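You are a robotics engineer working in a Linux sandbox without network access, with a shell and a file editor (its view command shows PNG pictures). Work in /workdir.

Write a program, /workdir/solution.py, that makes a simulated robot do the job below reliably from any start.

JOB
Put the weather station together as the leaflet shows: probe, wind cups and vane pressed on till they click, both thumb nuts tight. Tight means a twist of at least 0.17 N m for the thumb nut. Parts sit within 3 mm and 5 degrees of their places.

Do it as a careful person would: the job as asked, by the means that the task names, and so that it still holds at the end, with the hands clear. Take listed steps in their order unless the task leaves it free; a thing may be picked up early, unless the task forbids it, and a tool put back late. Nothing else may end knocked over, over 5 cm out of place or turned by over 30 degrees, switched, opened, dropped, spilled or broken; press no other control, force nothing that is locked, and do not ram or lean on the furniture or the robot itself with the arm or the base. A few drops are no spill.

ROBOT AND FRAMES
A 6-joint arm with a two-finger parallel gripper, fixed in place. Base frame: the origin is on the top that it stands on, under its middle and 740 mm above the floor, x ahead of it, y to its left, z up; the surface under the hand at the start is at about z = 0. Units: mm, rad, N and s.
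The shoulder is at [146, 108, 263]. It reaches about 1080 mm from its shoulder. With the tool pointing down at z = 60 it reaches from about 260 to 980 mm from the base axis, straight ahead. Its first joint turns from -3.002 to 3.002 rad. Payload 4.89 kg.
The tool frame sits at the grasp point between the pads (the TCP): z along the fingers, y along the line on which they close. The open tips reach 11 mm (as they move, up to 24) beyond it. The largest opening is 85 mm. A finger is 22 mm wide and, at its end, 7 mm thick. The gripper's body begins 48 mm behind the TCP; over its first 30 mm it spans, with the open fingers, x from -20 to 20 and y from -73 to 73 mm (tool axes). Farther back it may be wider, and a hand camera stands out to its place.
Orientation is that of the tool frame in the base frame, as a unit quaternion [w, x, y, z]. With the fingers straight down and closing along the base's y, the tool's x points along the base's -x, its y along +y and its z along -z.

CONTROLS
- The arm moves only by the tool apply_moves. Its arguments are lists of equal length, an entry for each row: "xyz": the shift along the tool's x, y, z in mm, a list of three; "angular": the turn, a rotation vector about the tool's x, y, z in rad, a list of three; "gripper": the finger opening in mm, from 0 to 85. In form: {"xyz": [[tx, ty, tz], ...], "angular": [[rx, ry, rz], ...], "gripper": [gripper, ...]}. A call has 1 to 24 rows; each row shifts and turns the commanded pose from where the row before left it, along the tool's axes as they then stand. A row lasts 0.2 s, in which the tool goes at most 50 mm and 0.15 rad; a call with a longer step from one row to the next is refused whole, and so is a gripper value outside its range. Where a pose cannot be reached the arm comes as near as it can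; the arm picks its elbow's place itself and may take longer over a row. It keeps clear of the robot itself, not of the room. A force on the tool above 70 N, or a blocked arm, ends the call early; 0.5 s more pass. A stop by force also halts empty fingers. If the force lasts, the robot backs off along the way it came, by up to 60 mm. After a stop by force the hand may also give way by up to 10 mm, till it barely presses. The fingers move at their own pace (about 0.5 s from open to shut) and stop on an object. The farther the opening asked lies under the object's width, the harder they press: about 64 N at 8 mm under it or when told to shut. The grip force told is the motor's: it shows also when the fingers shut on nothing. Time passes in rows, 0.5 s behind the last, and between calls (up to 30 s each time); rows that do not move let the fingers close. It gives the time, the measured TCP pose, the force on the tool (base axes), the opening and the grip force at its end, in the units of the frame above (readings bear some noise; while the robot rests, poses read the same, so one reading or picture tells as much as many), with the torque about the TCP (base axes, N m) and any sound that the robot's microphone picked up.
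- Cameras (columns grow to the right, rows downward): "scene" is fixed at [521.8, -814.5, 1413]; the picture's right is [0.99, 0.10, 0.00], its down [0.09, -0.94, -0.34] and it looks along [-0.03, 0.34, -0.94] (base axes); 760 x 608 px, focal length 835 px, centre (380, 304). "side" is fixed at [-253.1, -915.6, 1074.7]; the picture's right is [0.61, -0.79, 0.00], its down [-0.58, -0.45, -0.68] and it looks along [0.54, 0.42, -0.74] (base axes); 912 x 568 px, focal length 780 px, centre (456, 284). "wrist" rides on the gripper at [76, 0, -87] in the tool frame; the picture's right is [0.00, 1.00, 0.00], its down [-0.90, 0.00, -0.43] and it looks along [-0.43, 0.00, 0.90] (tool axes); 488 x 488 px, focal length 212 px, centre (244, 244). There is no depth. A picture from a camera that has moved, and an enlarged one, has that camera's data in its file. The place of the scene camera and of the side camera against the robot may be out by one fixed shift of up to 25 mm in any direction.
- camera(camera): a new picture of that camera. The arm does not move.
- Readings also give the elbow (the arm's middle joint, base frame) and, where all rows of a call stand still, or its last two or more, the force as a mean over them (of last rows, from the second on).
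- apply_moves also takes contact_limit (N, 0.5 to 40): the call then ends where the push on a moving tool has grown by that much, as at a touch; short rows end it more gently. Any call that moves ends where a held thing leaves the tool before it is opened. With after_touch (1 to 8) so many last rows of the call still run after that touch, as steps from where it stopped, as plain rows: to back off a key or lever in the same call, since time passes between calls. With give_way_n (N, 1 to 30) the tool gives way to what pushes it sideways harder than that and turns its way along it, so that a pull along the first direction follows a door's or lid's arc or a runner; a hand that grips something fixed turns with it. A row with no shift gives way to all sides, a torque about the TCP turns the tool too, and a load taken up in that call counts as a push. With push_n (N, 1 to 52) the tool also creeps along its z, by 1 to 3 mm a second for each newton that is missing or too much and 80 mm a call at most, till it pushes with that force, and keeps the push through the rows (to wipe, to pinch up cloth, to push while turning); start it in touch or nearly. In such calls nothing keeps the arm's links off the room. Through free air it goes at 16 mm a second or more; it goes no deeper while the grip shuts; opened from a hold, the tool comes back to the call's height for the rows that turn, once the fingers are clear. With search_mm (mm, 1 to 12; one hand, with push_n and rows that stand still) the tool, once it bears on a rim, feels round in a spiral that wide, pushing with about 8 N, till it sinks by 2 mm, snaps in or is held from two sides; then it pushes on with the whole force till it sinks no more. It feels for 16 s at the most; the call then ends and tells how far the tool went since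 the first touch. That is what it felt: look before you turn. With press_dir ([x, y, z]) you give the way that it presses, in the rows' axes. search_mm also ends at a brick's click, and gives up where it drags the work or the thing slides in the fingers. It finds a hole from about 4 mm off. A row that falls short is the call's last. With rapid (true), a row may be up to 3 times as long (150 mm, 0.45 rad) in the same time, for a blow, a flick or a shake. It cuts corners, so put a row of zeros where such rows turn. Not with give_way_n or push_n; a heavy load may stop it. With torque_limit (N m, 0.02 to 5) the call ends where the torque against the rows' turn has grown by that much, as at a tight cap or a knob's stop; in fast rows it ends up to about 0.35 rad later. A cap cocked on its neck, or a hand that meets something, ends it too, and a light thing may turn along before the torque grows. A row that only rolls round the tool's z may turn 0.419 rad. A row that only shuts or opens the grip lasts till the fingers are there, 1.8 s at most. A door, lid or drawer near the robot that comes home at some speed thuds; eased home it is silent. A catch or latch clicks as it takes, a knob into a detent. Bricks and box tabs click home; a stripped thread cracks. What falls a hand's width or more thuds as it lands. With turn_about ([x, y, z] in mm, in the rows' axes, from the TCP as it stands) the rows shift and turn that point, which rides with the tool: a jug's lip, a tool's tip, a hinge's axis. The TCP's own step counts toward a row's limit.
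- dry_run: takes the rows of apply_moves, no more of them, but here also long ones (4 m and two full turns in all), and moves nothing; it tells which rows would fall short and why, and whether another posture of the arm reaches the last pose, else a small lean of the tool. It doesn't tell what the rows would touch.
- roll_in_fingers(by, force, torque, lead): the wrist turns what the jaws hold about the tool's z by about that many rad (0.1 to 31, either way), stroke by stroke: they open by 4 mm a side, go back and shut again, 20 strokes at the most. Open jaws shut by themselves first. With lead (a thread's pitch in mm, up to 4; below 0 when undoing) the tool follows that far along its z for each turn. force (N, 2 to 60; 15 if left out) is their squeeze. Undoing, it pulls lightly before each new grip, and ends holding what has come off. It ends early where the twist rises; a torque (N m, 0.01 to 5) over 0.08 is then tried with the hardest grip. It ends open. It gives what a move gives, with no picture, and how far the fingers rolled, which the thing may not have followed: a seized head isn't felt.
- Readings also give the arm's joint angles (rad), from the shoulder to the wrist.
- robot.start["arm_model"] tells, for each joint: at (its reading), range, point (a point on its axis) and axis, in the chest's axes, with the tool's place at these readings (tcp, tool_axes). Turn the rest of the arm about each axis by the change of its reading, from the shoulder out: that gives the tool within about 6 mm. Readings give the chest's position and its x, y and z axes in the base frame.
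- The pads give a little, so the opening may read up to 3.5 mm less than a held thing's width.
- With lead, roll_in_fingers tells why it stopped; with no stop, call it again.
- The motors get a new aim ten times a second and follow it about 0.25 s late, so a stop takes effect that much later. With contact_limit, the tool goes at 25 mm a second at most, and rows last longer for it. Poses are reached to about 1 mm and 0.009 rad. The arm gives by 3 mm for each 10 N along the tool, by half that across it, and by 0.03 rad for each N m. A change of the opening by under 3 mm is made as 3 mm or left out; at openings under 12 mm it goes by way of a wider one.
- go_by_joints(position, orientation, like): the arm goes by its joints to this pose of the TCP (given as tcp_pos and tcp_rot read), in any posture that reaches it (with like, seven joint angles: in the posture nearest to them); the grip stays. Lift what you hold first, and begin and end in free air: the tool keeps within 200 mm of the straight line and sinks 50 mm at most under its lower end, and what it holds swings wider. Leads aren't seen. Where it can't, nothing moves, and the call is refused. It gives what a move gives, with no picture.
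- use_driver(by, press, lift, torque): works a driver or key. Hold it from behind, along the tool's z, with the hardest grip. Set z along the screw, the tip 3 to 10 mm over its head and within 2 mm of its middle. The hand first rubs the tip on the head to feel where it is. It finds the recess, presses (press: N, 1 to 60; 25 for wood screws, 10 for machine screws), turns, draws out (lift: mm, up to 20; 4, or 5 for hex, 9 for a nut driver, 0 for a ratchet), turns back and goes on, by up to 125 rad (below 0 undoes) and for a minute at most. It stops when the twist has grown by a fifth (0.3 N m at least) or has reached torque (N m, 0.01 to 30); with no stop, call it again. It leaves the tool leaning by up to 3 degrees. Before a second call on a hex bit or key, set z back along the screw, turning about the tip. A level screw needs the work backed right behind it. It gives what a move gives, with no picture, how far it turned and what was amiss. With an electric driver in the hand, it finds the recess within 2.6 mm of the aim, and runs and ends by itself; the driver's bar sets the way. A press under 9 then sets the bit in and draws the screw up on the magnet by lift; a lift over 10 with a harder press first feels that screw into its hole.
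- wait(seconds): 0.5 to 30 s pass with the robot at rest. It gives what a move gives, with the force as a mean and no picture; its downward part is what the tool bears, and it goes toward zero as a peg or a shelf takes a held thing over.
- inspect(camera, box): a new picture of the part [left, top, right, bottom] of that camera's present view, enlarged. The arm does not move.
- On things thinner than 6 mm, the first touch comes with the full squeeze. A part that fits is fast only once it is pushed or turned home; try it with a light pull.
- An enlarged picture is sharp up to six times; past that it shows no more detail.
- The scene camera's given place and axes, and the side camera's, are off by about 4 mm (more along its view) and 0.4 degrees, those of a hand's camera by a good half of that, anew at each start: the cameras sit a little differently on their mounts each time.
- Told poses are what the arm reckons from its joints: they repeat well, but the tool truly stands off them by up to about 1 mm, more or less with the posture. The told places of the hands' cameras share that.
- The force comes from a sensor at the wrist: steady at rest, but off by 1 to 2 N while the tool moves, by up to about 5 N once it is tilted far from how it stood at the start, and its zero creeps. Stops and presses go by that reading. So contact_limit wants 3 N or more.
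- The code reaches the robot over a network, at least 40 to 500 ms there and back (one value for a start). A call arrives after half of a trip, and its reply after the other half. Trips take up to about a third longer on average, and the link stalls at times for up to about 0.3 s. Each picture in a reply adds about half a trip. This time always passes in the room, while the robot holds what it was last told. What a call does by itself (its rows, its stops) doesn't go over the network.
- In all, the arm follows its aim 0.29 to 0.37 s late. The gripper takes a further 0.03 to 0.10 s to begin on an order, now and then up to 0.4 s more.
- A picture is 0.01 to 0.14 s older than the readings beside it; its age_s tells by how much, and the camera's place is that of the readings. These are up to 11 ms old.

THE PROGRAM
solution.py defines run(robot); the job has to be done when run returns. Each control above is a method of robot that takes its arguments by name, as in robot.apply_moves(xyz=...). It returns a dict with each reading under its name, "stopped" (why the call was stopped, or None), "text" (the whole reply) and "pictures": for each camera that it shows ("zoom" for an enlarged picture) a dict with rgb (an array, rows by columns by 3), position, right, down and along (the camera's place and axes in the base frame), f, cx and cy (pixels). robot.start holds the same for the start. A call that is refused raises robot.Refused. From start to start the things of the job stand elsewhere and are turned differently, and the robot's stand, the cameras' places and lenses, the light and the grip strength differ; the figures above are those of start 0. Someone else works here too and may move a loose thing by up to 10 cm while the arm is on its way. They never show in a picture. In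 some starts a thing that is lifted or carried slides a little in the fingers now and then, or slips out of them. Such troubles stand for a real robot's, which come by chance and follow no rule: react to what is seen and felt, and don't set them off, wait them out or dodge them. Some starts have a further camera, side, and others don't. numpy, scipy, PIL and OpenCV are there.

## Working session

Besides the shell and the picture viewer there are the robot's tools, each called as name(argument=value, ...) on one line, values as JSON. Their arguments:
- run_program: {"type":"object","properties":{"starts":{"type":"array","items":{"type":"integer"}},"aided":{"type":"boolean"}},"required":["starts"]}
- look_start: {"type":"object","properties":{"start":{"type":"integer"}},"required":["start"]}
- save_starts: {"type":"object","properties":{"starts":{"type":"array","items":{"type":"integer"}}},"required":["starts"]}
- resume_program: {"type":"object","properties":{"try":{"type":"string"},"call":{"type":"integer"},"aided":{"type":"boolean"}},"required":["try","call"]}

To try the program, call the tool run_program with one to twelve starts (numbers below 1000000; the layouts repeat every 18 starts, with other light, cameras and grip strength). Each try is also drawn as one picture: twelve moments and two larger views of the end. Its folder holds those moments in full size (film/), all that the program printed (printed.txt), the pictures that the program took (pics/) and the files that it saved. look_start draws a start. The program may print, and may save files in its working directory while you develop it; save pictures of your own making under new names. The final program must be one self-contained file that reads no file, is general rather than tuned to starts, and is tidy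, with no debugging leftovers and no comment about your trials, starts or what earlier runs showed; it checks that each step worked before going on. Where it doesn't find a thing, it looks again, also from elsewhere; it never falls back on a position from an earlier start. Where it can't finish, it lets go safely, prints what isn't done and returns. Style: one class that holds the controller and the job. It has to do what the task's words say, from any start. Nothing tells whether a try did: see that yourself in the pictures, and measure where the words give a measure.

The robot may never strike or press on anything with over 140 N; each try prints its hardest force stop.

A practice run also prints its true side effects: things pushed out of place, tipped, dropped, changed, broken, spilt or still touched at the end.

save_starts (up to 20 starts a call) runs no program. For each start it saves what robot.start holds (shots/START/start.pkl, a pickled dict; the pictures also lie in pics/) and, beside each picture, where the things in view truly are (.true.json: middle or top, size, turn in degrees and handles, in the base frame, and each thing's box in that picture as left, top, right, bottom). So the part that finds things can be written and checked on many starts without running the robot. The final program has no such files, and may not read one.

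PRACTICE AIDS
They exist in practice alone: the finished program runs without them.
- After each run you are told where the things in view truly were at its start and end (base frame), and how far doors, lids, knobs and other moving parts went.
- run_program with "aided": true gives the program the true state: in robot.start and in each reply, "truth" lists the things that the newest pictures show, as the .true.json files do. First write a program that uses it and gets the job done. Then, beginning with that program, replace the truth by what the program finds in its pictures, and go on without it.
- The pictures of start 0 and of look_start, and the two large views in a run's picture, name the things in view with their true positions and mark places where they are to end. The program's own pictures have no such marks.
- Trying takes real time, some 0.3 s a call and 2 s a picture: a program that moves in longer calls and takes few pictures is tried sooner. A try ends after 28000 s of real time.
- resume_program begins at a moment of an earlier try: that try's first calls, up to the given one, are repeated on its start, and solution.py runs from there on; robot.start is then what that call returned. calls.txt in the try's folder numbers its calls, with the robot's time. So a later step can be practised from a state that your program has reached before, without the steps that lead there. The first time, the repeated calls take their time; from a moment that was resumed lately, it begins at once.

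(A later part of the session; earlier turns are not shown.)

```bash
cd /workdir; ls; ls src dev; wc -l src/*; cat dev/mk.sh
```

```text
__pycache__
dev
pics
runs
shots
solution.py
start0
dev:
col.py
col2.py
d1.py
d2.py
d3.py
d4.py
d5.py
d6.py
d7.py
d8.py
dims.py
drop.py
drop2.py
e1.py
e10.py
e2.py
e3.py
e4.py
e5.py
e6.py
e7.py
e8.py
e9.py
fix0.pkl
fm.py
hooks.py
lib0.py
load.py
mk.sh
mkscenes.py
mont.py
resume.txt
scenes.pkl
sm.py
src
src_027
src_043
st.py
sub.py
t_aloft.py
t_arm.py
t_col.py
t_det.py
t_fall.py
t_gap.py
t_leaf.py
t_nut.py
t_pl.py
t_plan.py
t_rail.py
t_yaw.py
tri.py
view
#!/bin/sh
cd /workdir; cat dev/src/*.py $* > solution.py; python3 -m py_compile solution.py
wc: 'src/*': No such file or directory
```

```bash
cd /workdir; grep -n '^!\|DROP\|>drag\|  at \|stop=' runs/053_start207/log.txt | head -80; ls runs/053_start207
```

```text
23:!find RuntimeError('no loose probe is to be seen') tcp [763. 541. 188.] F [ 0.7 -0.4  0.7]
31:  at [391. -42.   8.] r 334.0
33:>drag probe #92
40:  at [391. -42.   8.] r 334.0
47:DROP probe u 0.21 at [-171.  -49.  153.]
48:  #137 t337.3 apply_moves {} z[419.0, -88.2, 169.7] F[-1.7, -0.9, -0.1] T[0.09, -0.17, -0.22] w28.5 stop=None {'mean force': [-1.55, -1.16, -0.17], 'heard': 'thud, thud'}
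49:!check_station RuntimeError('DROPPED') tcp [419. -88. 170.] F [-1.6 -1.2 -0.2]
50:!set_on RuntimeError('DROPPED') tcp [419. -88. 170.] F [-1.6 -1.2 -0.2]
58:  at [372.  -7.   8.] r 313.0
60:>drag probe #150
62:  #155 t382.2 apply_moves {'contact_limit': 3} z[372.7, -7.2, 37.9] F[0.8, -0.4, 0.7] T[0.05, 0.08, 0.0] w0.0 stop=stopped in row 1: TOUCH {}
68:  at [373.  -7.   8.] r 313.0
70:>drag probe #164
72:  #169 t422.7 apply_moves {'contact_limit': 3} z[373.4, -7.5, 37.9] F[1.1, -1.2, 1.2] T[0.09, 0.06, 0.0] w0.0 stop=stopped in row 1: the force on the tool passed its limit at 70 N (the readings are from after the stop) {'stops so far': '1, the hardest at 70 N'}
73:!drag RuntimeError('the arm was stopped on its way') tcp [373.  -8.  38.] F [ 1.1 -1.2  1.2]
81:  at [373.  -7.   8.] r 313.0
83:>drag probe #181
85:  #185 t463.9 apply_moves {'contact_limit': 3} z[373.1, -7.3, 38.2] F[-0.7, -0.3, 1.1] T[0.05, -0.09, 0.0] w0.0 stop=stopped in row 1: TOUCH {'stops so far': '1, the hardest at 70 N'}
86:  #186 t465.3 apply_moves {'push_n': 5, 'press_dir': [0.003999660028897545, -3.599694025975628e-05, 0.9999920006799422]} z[377.4, -19.7, 37.6] F[0.5, -0.2, 1.4] T[0.01, 0.04, -0.01] w0.0 stop=stopped in row 4: the force on the tool passed its limit at 70 N (the readings are from after the stop) {'stops so far': '2, the hardest at 70 N'}
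87:!drag RuntimeError('the arm was stopped on its way') tcp [377. -20.  38.] F [ 0.5 -0.2  1.4]
95:  at [373.  -5.   8.] r 313.0
106:  at [373.  -5.   8.] r 313.0
109:!pick RuntimeError('the probe is no longer where it was') tcp [358.  34.  60.] F [1.4 0.2 0.9]
117:  at [341.  86.   8.] r 294.0
127:  #254 t623.7 apply_moves {'contact_limit': 7} z[490.1, 56.4, 94.1] F[-1.9, -1.2, 0.5] T[0.2, -0.16, 0.0] w14.7 stop=stopped in row 1: TOUCH {'stops so far': '2, the hardest at 70 N'}
129:  #258 t628.1 apply_moves {} z[490.1, 56.4, 88.8] F[-3.3, -1.1, 8.5] T[0.32, -0.27, -0.01] w14.7 stop=None {'heard': 'snap', 'stops so far': '2, the hardest at 70 N'}
139:  at [ 483. -114.    8.] r 438.0
149:  #287 t681.0 apply_moves {'contact_limit': 7} z[503.7, 74.5, 78.5] F[-0.4, -0.2, 1.1] T[0.07, -0.08, 0.01] w54.1 stop=stopped in row 2: TOUCH {'stops so far': '2, the hardest at 70 N'}
159:  at [ 179. -402.    8.] r 419.0
166:DROP plate u 0.98 at [-14. -81. 184.]
167:!check_station RuntimeError('DROPPED') tcp [551.   6. 198.] F [-0.5 -1.2  0. ]
168:!set_on RuntimeError('DROPPED') tcp [551.   6. 198.] F [-0.5 -1.2  0. ]
192:  at [ 526. -117.    8.] r 480.0
203:  at [777. 137.   8.] r 730.0
213:  #389 t883.6 apply_moves {'contact_limit': 7} z[503.8, 74.0, 144.6] F[-0.6, -0.4, -0.1] T[0.1, -0.08, 0.01] w54.1 stop=stopped in row 1: TOUCH {'stops so far': '2, the hardest at 70 N'}
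215:  #391 t887.5 apply_moves {} z[548.5, 7.0, 201.5] F[-0.7, -0.5, 0.2] T[0.09, -0.11, 0.01] w46.1 stop=stopped in row 6: the held thing left the tool {'mean force': [-0.54, -0.87, 0.24], 'heard': 'thud', 'stops so far': '2, the hardest at 70 N'}
216:!check_station RuntimeError('it has slipped out of the fingers') tcp [548.   7. 202.] F [-0.7 -0.5  0.2]
217:!set_on RuntimeError('it has slipped out of the fingers') tcp [548.   7. 202.] F [-0.7 -0.5  0.2]
241:  at [ 485. -105.    8.] r 438.0
247:  #439 t987.9 apply_moves {'contact_limit': 4} z[484.1, -110.5, 57.0] F[1.1, 0.7, 1.1] T[-0.01, 0.04, -0.02] w54.1 stop=stopped in row 1: TOUCH {'stops so far': '2, the hardest at 70 N'}
253:  at [ 495. -101.    8.] r 446.0
263:  #469 t1042.2 apply_moves {'contact_limit': 7} z[505.0, 73.5, 93.5] F[-0.5, -0.3, 0.3] T[0.05, -0.12, 0.01] w54.1 stop=stopped in row 2: TOUCH {'stops so far': '2, the hardest at 70 N'}
276:  at [196. -57.   8.] r 148.0
282:  #494 t1083.7 apply_moves {'contact_limit': 4} z[509.1, -135.5, 24.2] F[-0.6, -0.3, 0.5] T[0.04, -0.05, -0.03] w54.1 stop=stopped in row 1: TOUCH {'stops so far': '2, the hardest at 70 N'}
288:  at [ 472. -124.    8.] r 431.0
298:  #526 t1132.6 apply_moves {'contact_limit': 7} z[504.1, 74.3, 108.8] F[-0.4, -0.8, 1.2] T[0.14, -0.08, 0.01] w54.1 stop=stopped in row 2: TOUCH {'stops so far': '2, the hardest at 70 N'}
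308:  at [ 221. -267.    9.] r 312.0
318:  #557 t1185.7 apply_moves {'contact_limit': 7} z[504.5, 74.5, 125.7] F[-0.7, -0.4, 0.5] T[0.06, -0.13, 0.01] w54.1 stop=stopped in row 1: TOUCH {'stops so far': '2, the hardest at 70 N'}
328:  at [ 283. -221.    7.] r 314.0
338:  #586 t1227.0 apply_moves {'contact_limit': 7} z[526.9, 50.7, 153.3] F[-0.3, -1.1, 0.9] T[0.14, -0.09, 0.01] w24.0 stop=stopped in row 1: TOUCH {'stops so far': '2, the hardest at 70 N'}
348:  at [368. 120.   7.] r 330.0
355:DROP nut u 1.0 at [-15. -48. 184.]
356:  #606 t1255.4 apply_moves {} z[527.6, 29.2, 203.9] F[-0.7, 0.1, -0.1] T[0.0, -0.12, 0.01] w38.4 stop=None {'mean force': [-0.67, 0.0, -0.21], 'heard': 'thud, thud, thud', 'stops so far': '2, the hardest at 70 N'}
357:!check_station RuntimeError('DROPPED') tcp [528.  29. 204.] F [-0.6  0.1 -0.1]
358:!set_on RuntimeError('DROPPED') tcp [528.  29. 204.] F [-0.6  0.1 -0.1]
363:!find RuntimeError('no loose nut is to be seen') tcp [757. 548. 188.] F [-0.1 -1.3 -0.2]
368:!find RuntimeError('no loose nut is to be seen') tcp [752. 528. 187.] F [-0.3 -1.3 -0.4]
373:!find RuntimeError('no loose nut is to be seen') tcp [755. 540. 190.] F [-0.7 -1.  -0.4]
378:!find RuntimeError('no loose nut is to be seen') tcp [736. 536. 184.] F [-1.1 -1.6 -1. ]
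379:!fit RuntimeError('the thumb nut 2 could not be fitted') tcp [736. 536. 184.] F [-1.1 -1.6 -1. ]
calls.txt
film
film.png
fit000.jpg
fit001.jpg
fit002.jpg
fit003.jpg
fit004.jpg
fit005.jpg
fit006.jpg
fit007.jpg
fit008.jpg
fit009.jpg
fit010.jpg
fit011.jpg
fit012.jpg
fit013.jpg
fit014.jpg
fit015.jpg
fit016.jpg
fit017.jpg
fit018.jpg
fit019.jpg
fit020.jpg
fit021.jpg
fit022.jpg
fit023.jpg
fit024.jpg
fit025.jpg
fit026.jpg
fit027.jpg
fit028.jpg
fit029.jpg
fit030.jpg
fit031.jpg
fit032.jpg
fit033.jpg
fit034.jpg
fit035.jpg
fit036.jpg
fit037.jpg
fit038.jpg
fit039.jpg
fit040.jpg
fit041.jpg
fit042.jpg
fit043.jpg
fit044.jpg
fit045.jpg
fit046.jpg
fit047.jpg
fit048.jpg
fit049.jpg
fit050.jpg
fit051.jpg
fit052.jpg
fit053.jpg
fit054.jpg
fit055.jpg
fit056.jpg
fit057.jpg
fit058.jpg
fit059.jpg
fit060.jpg
fit061.jpg
fit062.jpg
fit063.jpg
fit064.jpg
fit065.jpg
fit066.jpg
fit067.jpg
fit068.jpg
fit069.jpg
fit070.jpg
fit071.jpg
fit072.jpg
fit073.jpg
fit074.jpg
fit075.jpg
fit076.jpg
fit077.jpg
fit078.jpg
fit079.jpg
fit080.jpg
fit081.jpg
fit082.jpg
fit083.jpg
fit084.jpg
fit085.jpg
fit086.jpg
fit087.jpg
fit088.jpg
fit089.jpg
fit090.jpg
fit091.jpg
fit092.jpg
fit093.jpg
fit094.jpg
fit095.jpg
fit096.jpg
fit097.jpg
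fit098.jpg
fit099.jpg
fit100.jpg
fit101.jpg
fit102.jpg
fit103.jpg
fit104.jpg
fit105.jpg
fit106.jpg
fit107.jpg
fit108.jpg
fit109.jpg
fit110.jpg
fit111.jpg
fit112.jpg
fit113.jpg
fit114.jpg
fit115.jpg
fit116.jpg
fit117.jpg
fit118.jpg
fit119.jpg
fit120.jpg
fit121.jpg
fit122.jpg
fit123.jpg
fit124.jpg
fit125.jpg
fit126.jpg
fit127.jpg
fit128.jpg
fit129.jpg
fit130.jpg
fit131.jpg
fit132.jpg
fit133.jpg
fit134.jpg
fit135.jpg
fit136.jpg
fit137.jpg
fit138.jpg
fit139.jpg
fit140.jpg
fit141.jpg
fit142.jpg
fit143.jpg
fit144.jpg
fit145.jpg
fit146.jpg
fit147.jpg
fit148.jpg
fit149.jpg
fit150.jpg
fit151.jpg
fit152.jpg
fit153.jpg
fit154.jpg
fit155.jpg
fit156.jpg
fit157.jpg
fit158.jpg
fit159.jpg
fit160.jpg
fit161.jpg
fit162.jpg
fit163.jpg
fit164.jpg
fit165.jpg
fit166.jpg
fit167.jpg
fit168.jpg
fit169.jpg
fit170.jpg
fit171.jpg
fit172.jpg
fit173.jpg
log.txt
pics
printed.txt
solution.py
state_s0.pkl
state_s1.pkl
state_s2.pkl
state_s3.pkl
state_s4.pkl
state_s5.pkl
state_s6.pkl
```

```bash
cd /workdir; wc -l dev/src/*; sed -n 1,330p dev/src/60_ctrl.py
```

```text
  211 dev/src/10_geom.py
  159 dev/src/20_parts.py
  115 dev/src/25_arm.py
  113 dev/src/30_vision.py
  184 dev/src/40_detect.py
  121 dev/src/50_plan.py
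  952 dev/src/60_ctrl.py
 1855 total


# ---------------------------------------------------------------- the controller

APPROACH, SAFE_HEIGHT, WIDE_OPEN, WORK_RADIUS = 45, 400, 85, 780
NUT_TORQUE, THREAD_PITCH, PRESS_FORCE = .26, 1, 52
MOST_LEAN = (.05, .05, .075)
SOCKET_PLAY = np.vstack([COMPASS[::4] * .02, COMPASS[::2] * .05, COMPASS * .085, COMPASS * .12])
PIN_PLAY = np.outer(np.arange(-15, 16) * .07, Z)
FIXED, CONVINCING, CERTAIN = 1e-5, .36, .5
STATION_SHIFT, LEANING, MOST_SLANT = 42, 1.2, 1.74
SLIPPED = "it has slipped out of the fingers"


class Assembler:
    """Drives the robot through the job. A step that goes wrong raises RuntimeError and is tried anew."""

    def __init__(self, robot):
        self.robot, self.done = robot, 0
        self.troubles = (RuntimeError, ValueError, robot.Refused)
        self.clicked = self.leaflet_measured = self.sparing_leaflet = False
        self.note(robot.start)
        self.opening = WIDE_OPEN
        self.lenses = {name: make_view(robot.start["pictures"][name]) for name in ("wrist", "scene")}
        self.mount = inverse(self.tool) @ self.lenses["wrist"].told
        self.fixes = {name: np.eye(4) for name in self.lenses}
        self.station = self.leaflet = self.leaflet_home = self.held = self.overview = self.fallen = None
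        self.station_shift = np.zeros(3)
        self.things, self.fitted, self.bearings, self.mishaps, self.leads = [], [], [], [], []

    # ------------------------------------------------------------ moving

    def note(self, reply):
        self.tool = pose(reply["tcp_pos"], Rotation.from_quat(np.roll(reply["tcp_rot"], -1)).as_rotvec())
        self.joints = np.delete(reply["joint angles"], 2)
        self.width, self.force = reply["gripper_width"], np.array(reply["ft_force"])
        self.clicked |= any(sound in str(reply.get("heard")) for sound in ("snap", "click"))
        return reply

    def send(self, *poses, **options):
        """Moves the tool along straight lines through these poses; tells whether a touch ended the move."""
        path = [self.tool]
        for goal in poses:
            start = path[-1]
            count = int(max(apart(start, goal) / 45, norm(turn_of(inverse(start) @ goal)) / .14)) + 1
            path += [between(start, goal, (k + 1) / count) for k in range(count)]
        rows = [inverse(a) @ b for a, b in zip(path, path[1:])]
        for first in range(0, len(rows), 24):
            batch = rows[first:first + 24]
            reply = self.note(self.robot.apply_moves(
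                xyz=[row[:3, 3].round(3).tolist() for row in batch],
                angular=[turn_of(row).round(5).tolist() for row in batch],
                gripper=[float(self.opening)] * len(batch), **options))
            if reply["stopped"]:
                if "contact_limit" in options and "as much as was asked" in reply["stopped"]:
                    return True
                if "left the tool" in reply["stopped"]:
                    raise RuntimeError(SLIPPED)
                self.mishaps.append(path[-1])
                raise RuntimeError("the arm was stopped on its way")
        return False

    def settle(self, goal, tolerance=.35):
        """Corrects the tool's pose until it reads as the goal."""
        for _ in range(5):
            miss = self.tool[:3, 3] - goal[:3, 3]
            if norm(miss * (1, 1, .4)) < tolerance and norm(turn_of(inverse(goal) @ self.tool)) < .008:
                return
            self.send(goal, goal)

    def set_fingers(self, opening):
        if opening != self.opening:
            self.opening = opening
            self.send(*[self.tool] * 4)

    def held_thing(self):
        return thing_at(self.held.kind, self.tool @ self.held.frame)

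    def table(self):
        """The height of the table top as the arm reckons it."""
        return self.station.frame[2, 3] if self.station else 0

    def built(self):
        """The station with what is fitted to it."""
        if not self.station:
            return []
        return [self.station] + [thing_at(each.kind, self.station.frame @ each.frame) for each in self.fitted]

    def railing(self):
        return placed(self.leaflet.frame, RAILING) if self.leaflet else []

    def obstacles(self, without=None):
        solids = STAND + self.railing() + shape_of(*self.built(), *(each for each in self.things if each is not without))
        return solids + (grown(shape_of(self.leaflet), 3) if self.leaflet else [])

    def room(self, path, opening, solids, load=None, margins=None):
        """The narrowest gap that the hand, its load and the arm leave at these joint angles."""
        if any(joints is None for joints in path):
            return -99.
        hand = hand_balls(round(opening))
        if load:
            hand = np.vstack([hand, dots(load) + (0, 0, 0, 1)])
        spheres = np.vstack([np.vstack([moved(links(joints)[-1], hand) + (0, 0, 0, margin),
                                        arm_balls(joints) + (0, 0, 0, margin / 2)])
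                             for joints, margin in zip(path, margins or [0] * len(path))])
        heights = spheres[:, 2] - spheres[:, 3] - self.table()
        return min(clearance(spheres, solids), heights[(spheres[:, 3] > 7) | (heights < 0)].min())

    def route(self, goal):
        """Joint angles along a free way to the goal, as low as may be, or None."""
        end, solids, opening = joints_for(goal), self.obstacles(), self.width
        if self.room([end], opening, solids, self.held) < 1:
            return None
        least = min(1, self.room([self.joints], opening, solids, self.held) - 2)
        for berth, stops in product((18, 5), detours(self.tool, goal, self.held)):
            if any(joints is None for joints in stops):
                continue
            path = sweep([self.joints, *stops, end])
            tools = [links(joints)[-1] for joints in path]
            margins = [berth * min(1, apart(tool, tools[0]) / 90, apart(tool, goal) / 90) for tool in tools]
            if self.room(path, opening, solids, self.held, margins) > least:
                return path
        return None

    def travel(self, goal):
        """Goes to the goal through free air; tells whether there was a way."""
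        path = self.route(goal)
        if path is None:
            return False
        model_error = self.tool[:3, 3] - links(self.joints)[-1][:3, 3]
        tools = [pose(model_error * (1 - k / len(path))) @ links(joints)[-1] for k, joints in enumerate(path)]
        if self.leaflet and shoulder_gap([joints[0] for joints in path], shape_of(self.leaflet)) < 0:
            if self.sparing_leaflet:
                return False
            self.leaflet_measured = False
        self.send(*tools[1:], goal)
        if apart(self.tool, goal) > 12:
            self.mishaps.append(goal)
            raise RuntimeError("the arm did not get where it was sent")
        return True

    def wariness(self, tool):
        """A cost for tool poses like those in which something has gone wrong."""
        return sum(2 for bad in self.mishaps if apart(tool, bad) < 70 and norm(turn_of(inverse(bad) @ tool)) < .3)

    def travel_to_any(self, choices, suits=lambda goal: True):
        """Goes to the cheapest of these (pose, cost) choices that suits and can be reached."""
        ranked = [(cost + np.abs(joints - self.joints)[[0, 3, 4, 5]].sum() / 3 + strain(joints) + self.wariness(goal), k, goal)
                  for k, (goal, cost) in enumerate(choices) if (joints := joints_for(goal)) is not None]
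        return any(map(self.travel, islice((goal for cost, _, goal in sorted(ranked) if cost < 99 and suits(goal)), 30)))

    # ------------------------------------------------------------ looking

    def look(self, camera="wrist", points=None):
        """A new picture, enlarged round these points if any are given, with the robot marked in it."""
        if points is None:
            picture = self.robot.camera(camera=camera)["pictures"][camera]
        else:
            lens = self.lenses[camera]
            pixels = project(lens, points, self.tool @ self.mount @ self.fixes[camera])
            limit = np.array(lens.rgb.shape[1::-1])
            size = int(np.clip(np.ptp(pixels, axis=0).max() + 14, limit.max() / 6 + 1, limit.min()))
            corner = np.clip((pixels.min(0) + pixels.max(0) - size) / 2, 0, limit - size).astype(int)
            picture = self.robot.inspect(camera=camera, box=np.r_[corner, corner + size].tolist())["pictures"]["zoom"]
        view = make_view(picture, self.fixes[camera])
        view.hiders = placed(self.tool, hand_shape(self.width))
        if camera == "wrist":
            blank_out(view, np.zeros((0, 4)), view.hiders)
        else:
            body = np.vstack([arm_balls(self.joints), moved(self.tool, hand_balls(WIDE_OPEN))])
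            blank_out(view, body + (0, 0, 0, 14 if self.station else 26), STAND)
        return view

    def look_down_at(self, point, distance, past=()):
        """Takes the hand camera to where it sees a point past the stand, the leaflet and these things, if it can."""
        hiders = STAND + shape_of(*past, *([self.leaflet] if self.leaflet else []))

        def unhidden(tool):
            return clearance(balls(point, carry(tool, CAMERA[:3, 3]), (3, 30), 80), hiders) > 0

        return self.travel_to_any(viewpoints(point, distance), unhidden)

    def look_closely(self, thing):
        return self.look("wrist", carry(thing.frame, PARTS[thing.kind].points))

    def measure(self, thing, views, slack, turning=True):
        """Refines where a thing stands, known to `slack` mm; tells whether the views show it there."""
        others = [each for each in self.built() + self.things if apart(each.frame, thing.frame) > .01]
        others = shape_of(*others, *([self.held_thing()] if self.held else []))
        model, pivot, start = PARTS[thing.kind], pose(middle_of(thing)), thing.frame
        spread = (slack, slack, FIXED, FIXED, FIXED)
        if thing.kind == "vane" and lean_of(start) > 1:
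            spread = (slack, slack, .15, .04, .04)
        elif askew(start):
            pivot, spread = pose(start[:3, 3]), slack * np.array([.5, .5, FIXED, .025, .025])

        def posed(values):
            frame = nudged(start, pivot, values)
            return grounded(model, frame, lowest(model, start)) if askew(start) else frame

        values, thing.score = fit_edges([altered(view, hiders=view.hiders + others) for view in views], model.shape,
                                        lambda v, seen: (posed(v), seen.frame),
                                        (*spread, slack / model.radius if turning else FIXED), slack)
        if thing.score > CONVINCING:
            thing.frame = posed(values)
        return thing.score > CONVINCING

    def measure_among(self, thing, views, starts, slack):
        """Measures a thing from each of these (pose, handicap) starts and keeps the best; tells whether that convinces."""
        results = []
        for start, handicap in starts:
            thing.frame = start
            self.measure(thing, views, slack)
            results.append((thing.score - handicap, thing.score, thing.frame))
        _, thing.score, thing.frame = max(results, key=lambda result: result[0])
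        return thing.score > CONVINCING

    def measure_fallen(self, thing):
        """Finds out from two sides how a thing has landed; tells whether that is certain."""
        views, floor = [self.look_closely(thing)], foot_of(thing)[2]
        if self.travel_to_any(each for each in viewpoints(middle_of(thing), 210) if lean_of(each[0]) < PI - .45):
            views.append(self.look_closely(thing))
        for slack in (5, 2):
            self.measure_among(thing, views, landings(thing, floor), slack)
        return thing.score > CERTAIN

    def update_things(self, view, centre, radius):
        """Replaces what is known of the loose things round a point by what this view shows."""
        blank_out(view, np.zeros((0, 4)), shape_of(*self.built()) + (shape_of(self.leaflet)[:1] if self.leaflet else []))
        kinds = sorted({"holder", *(step.kind for step in STEPS[self.done:])})
        found = [thing for thing in detect(view, kinds, centre, radius, fallen=self.fallen, floor=self.table())
                 if clearance(dots(thing), self.railing()) > 0]
        bare = colour_maps(view)["table"] > 0

        def superseded(old):
            covered = outline(view, old)
            return (covered.any() and bare[covered].mean() > .6) or any(
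                (covered & outline(view, new)).sum() > .25 * covered.sum() > 0 for new in found)

        self.things = [old for old in self.things if old.kind in kinds and not superseded(old)] + found
        return found

    def survey(self):
        """Puts a scene picture together from two with the arm in different places."""
        if self.tool[2, 3] < 150:
            self.travel_to_any((raised(self.tool, height), -height / 100) for height in (100, 200))
        view = self.look("scene")
        if not self.bearings:
            sighted = detect(view, ["station", "plate", "vane", "funnel", "wheel"], SHOULDER * (1, 1, 0), 1050)
            self.bearings = [np.arctan2(*(middle_of(each) - SHOULDER)[1::-1]) for each in sighted if each.score > .55]
            self.bearings = self.bearings or [self.joints[0] + .3]
        asides = []
        for bearing in np.linspace(min(self.bearings), max(self.bearings), 7):
            goal = spin(Z, bearing) @ pose((440, 0, SAFE_HEIGHT)) @ DOWN
            goal[:2, 3] += SHOULDER[:2]
            trial = altered(view, shown=np.ones_like(view.shown))
            blank_out(trial, arm_balls(joints_for(goal)) + (0, 0, 0, 30), [])
            asides.append((goal, 400 * np.mean((trial.shown + view.shown) == 0)))
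        self.travel_to_any(asides)
        second = self.look("scene")
        view.rgb = np.where(second.shown[..., None] > 0, second.rgb, view.rgb)
        view.shown, view.hiders = np.maximum(view.shown, second.shown), []
        view.bare = colour_maps(view)["table"] > 0
        self.overview = view
        return view

    def find_station(self):
        """Finds the station in the scene camera, then measures it with the hand camera."""
        self.station = None
        for _ in range(3):
            view = self.survey()
            for rough in detect(view, ["station"], SHOULDER * (1, 1, 0), 1050)[:2]:
                self.leaflet = self.leaflet or self.find_leaflet(view, rough)
                if self.look_down_at(middle_of(rough), 400):
                    close = self.look()
                    for station in detect(close, ["station"], middle_of(rough), 130)[:1]:
                        if self.measure(station, [close], 5):
                            self.station = station
                            return rough
        raise RuntimeError("the station is not to be seen")

    @staticmethod
    def find_leaflet(view, station):
        view = altered(view, shown=view.shown.copy())
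        blank_out(view, np.zeros((0, 4)), shape_of(station))

        def faces_station(frame):
            away = (frame[:3, 3] - middle_of(station))[:2]
            return norm(away) > 140 and unit(away) @ frame[:2, 1] > .7

        best = None
        for leaflet in detect(view, ["leaflet"], middle_of(station), 540, faces_station):
            start = leaflet.frame
            values, share = fit_edges([view], PARTS["leaflet"].shape, lambda v, seen: (nudged(start, start, v), seen.frame),
                                      (15, 15, 1, 1e-3, 1e-3, .1), 16)
            if not best or leaflet.score + share > best.score:
                best = thing_at("leaflet", nudged(start, start, values) if share > .3 else start, leaflet.score + share)
        return best

    def check_leaflet(self):
        """Measures the leaflet with the hand camera, since the arm passes closely over it; tells whether it could."""
        known, seen, self.leaflet_measured = self.leaflet, None, True
        if known and self.look_down_at(carry(known.frame, (0, -70, 190)), 400):
            view = self.look()
            found = detect(view, ["leaflet"], middle_of(known), 150, lambda frame: frame[:3, 0] @ known.frame[:3, 0] > .8)
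            seen = next((each for each in found + [known] if self.measure(each, [view], 12)), None)
        self.leaflet, self.leaflet_measured = seen or known, True
        return seen is not None

    def slide_leaflet(self, goal):
        """Takes the leaflet by its upper edge and slides it to a place."""
        if self.leaflet_home is None:
            self.leaflet_home = self.leaflet.frame[:3, 3]
        edge = self.leaflet.frame @ BOARD @ pose((0, 156, -1.5))
        self.slide(self.leaflet, [edge @ pose(X * along, X * PI / 2) @ spin(Y, lean) @ spin(Z, turn)
                                  for along, lean, turn in product((0, 60), (0, .4, -.4), (0, PI))],
                   44, (goal - self.leaflet.frame[:3, 3]) * (1, 1, 0))
        if not self.check_leaflet() or norm((goal - self.leaflet.frame[:3, 3])[:2]) > 15:
            raise RuntimeError("the leaflet did not go where it was slid")

    def clear_shoulder(self):
        """Slides the leaflet aside, for the time being, if it stands where the shoulder's housing would sweep it off."""
        def gap(shift):
            return shoulder_gap(np.arange(-2, 1.2, .04), placed(pose(shift), shape_of(self.leaflet)))

        view = self.look("scene")
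        for rough in detect(view, ["station"], SHOULDER * (1, 1, 0), 1050)[:1]:
            self.leaflet = self.find_leaflet(view, rough)
        self.sparing_leaflet = True
        with suppress(*self.troubles):
```

```bash
cd /workdir; sed -n 23,112p runs/053_start207/log.txt | cut -c1-260
```

```text
!find RuntimeError('no loose probe is to be seen') tcp [763. 541. 188.] F [ 0.7 -0.4  0.7]
>recover probe #76
  fit10 measure 0.78 [0.37 0.41 0.  ] [0.    0.    0.002] 
>find probe #81
  fit11 measure 0.30 [ 1.71 -1.15 -0.  ] [ 0.     0.    -0.081] 
  fit12 measure 0.14 [1.35 0.7  0.  ] [ 0.    -0.     0.038] 
>survey #85
  fit13 measure 0.84 [ 0.8  -3.07  0.  ] [0.    0.    0.046] 
  at [391. -42.   8.] r 334.0
>make_way probe probe #92
>drag probe #92
>uncover probe #93
>slide station    #93
>calibrate #101
  fit17 calibrate 0.74 [-6.44  1.85 -0.36] [ 0.    -0.    -0.005] [ 0.343 -1.655 -1.59  -0.    -0.002  0.003]
>find probe #119
  fit18 measure 0.91 [ 0.34 -0.95  0.  ] [ 0.     0.    -0.019] 
  at [391. -42.   8.] r 334.0
>pick probe  #123
  fit19 measure 0.96 [0.23 0.16 0.  ] [0.    0.    0.007] 
  fit20 refit 0.94 [ 0.55  0.86 -0.35] [-0.003  0.006  0.005] 
  width 14.4 lean 53.0
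>set_on probe  #135
>check_station probe  #135
DROP probe u 0.21 at [-171.  -49.  153.]
  #137 t337.3 apply_moves {} z[419.0, -88.2, 169.7] F[-1.7, -0.9, -0.1] T[0.09, -0.17, -0.22] w28.5 stop=None {'mean force': [-1.55, -1.16, -0.17], 'heard': 'thud, thud'}
!check_station RuntimeError('DROPPED') tcp [419. -88. 170.] F [-1.6 -1.2 -0.2]
!set_on RuntimeError('DROPPED') tcp [419. -88. 170.] F [-1.6 -1.2 -0.2]
>recover probe #138
  fit21 measure 0.66 [-0.44  0.18 -0.  ] [-0.  0.  0.] 
>find probe #144
  fit23 among 0.93 [0. 0. 0.] [] 
  among 0.93 lean 90.0
  fit25 among 0.93 [0. 0. 0.] [] 
  among 0.93 lean 90.0
  at [372.  -7.   8.] r 313.0
>make_way probe probe #150
>drag probe #150
  fit26 measure 0.91 [-0.13 -0.14  0.  ] [0.    0.    0.003] 
  #155 t382.2 apply_moves {'contact_limit': 3} z[372.7, -7.2, 37.9] F[0.8, -0.4, 0.7] T[0.05, 0.08, 0.0] w0.0 stop=stopped in row 1: TOUCH {}
>find probe #157
  fit28 among 0.74 [0. 0. 0.] [] 
  among 0.75 lean 90.0
  fit30 among 0.75 [0. 0. 0.] [] 
  among 0.76 lean 90.0
  at [373.  -7.   8.] r 313.0
>make_way probe probe #164
>drag probe #164
  fit31 measure 0.90 [ 0.02 -0.04 -0.  ] [0.    0.    0.005] 
  #169 t422.7 apply_moves {'contact_limit': 3} z[373.4, -7.5, 37.9] F[1.1, -1.2, 1.2] T[0.09, 0.06, 0.0] w0.0 stop=stopped in row 1: the force on the tool passed its limit at 70 N (the readings are from after the stop) {'stops so far': '1, the hardest at 70 N'
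!drag RuntimeError('the arm was stopped on its way') tcp [373.  -8.  38.] F [ 1.1 -1.2  1.2]
>recover probe #169
  fit32 measure 0.68 [-0.99 -0.55  0.  ] [0.    0.    0.001] 
>find probe #175
  fit34 among 0.98 [0. 0. 0.] [] 
  among 0.98 lean 90.0
  fit36 among 0.98 [0. 0. 0.] [] 
  among 0.98 lean 90.0
  at [373.  -7.   8.] r 313.0
>make_way probe probe #181
>drag probe #181
  fit37 measure 0.91 [-0.06 -0.09 -0.  ] [0.    0.    0.008] 
  #185 t463.9 apply_moves {'contact_limit': 3} z[373.1, -7.3, 38.2] F[-0.7, -0.3, 1.1] T[0.05, -0.09, 0.0] w0.0 stop=stopped in row 1: TOUCH {'stops so far': '1, the hardest at 70 N'}
  #186 t465.3 apply_moves {'push_n': 5, 'press_dir': [0.003999660028897545, -3.599694025975628e-05, 0.9999920006799422]} z[377.4, -19.7, 37.6] F[0.5, -0.2, 1.4] T[0.01, 0.04, -0.01] w0.0 stop=stopped in row 4: the force on the tool passed its limit at 70 N (th
!drag RuntimeError('the arm was stopped on its way') tcp [377. -20.  38.] F [ 0.5 -0.2  1.4]
>recover probe #186
  fit38 measure 0.66 [-0.9  -0.34  0.  ] [0.    0.    0.001] 
>find probe #193
  fit40 among 0.97 [0. 0. 0.] [] 
  among 0.97 lean 90.0
  fit42 among 0.97 [0. 0. 0.] [] 
  among 0.97 lean 90.0
  at [373.  -5.   8.] r 313.0
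>make_way probe probe #199
>slide leaflet    #199
>check_leaflet #207
  fit43 measure 0.91 [-0.11 -2.89  0.  ] [0.    0.    0.003] 
  leaflet [347.3 394.4] 55.0
>find probe #209
  fit45 among 0.77 [0. 0. 0.] [] 
  among 0.77 lean 90.0
  fit47 among 0.77 [0. 0. 0.] [] 
  among 0.77 lean 90.0
  at [373.  -5.   8.] r 313.0
>pick probe  #215
  fit48 measure 0.00 [0. 0. 0.] [0. 0. 0.] 
!pick RuntimeError('the probe is no longer where it was') tcp [358.  34.  60.] F [1.4 0.2 0.9]
>recover probe #219
  fit49 measure 0.73 [0.32 0.18 0.  ] [ 0.     0.    -0.003] 
>find probe #225
```

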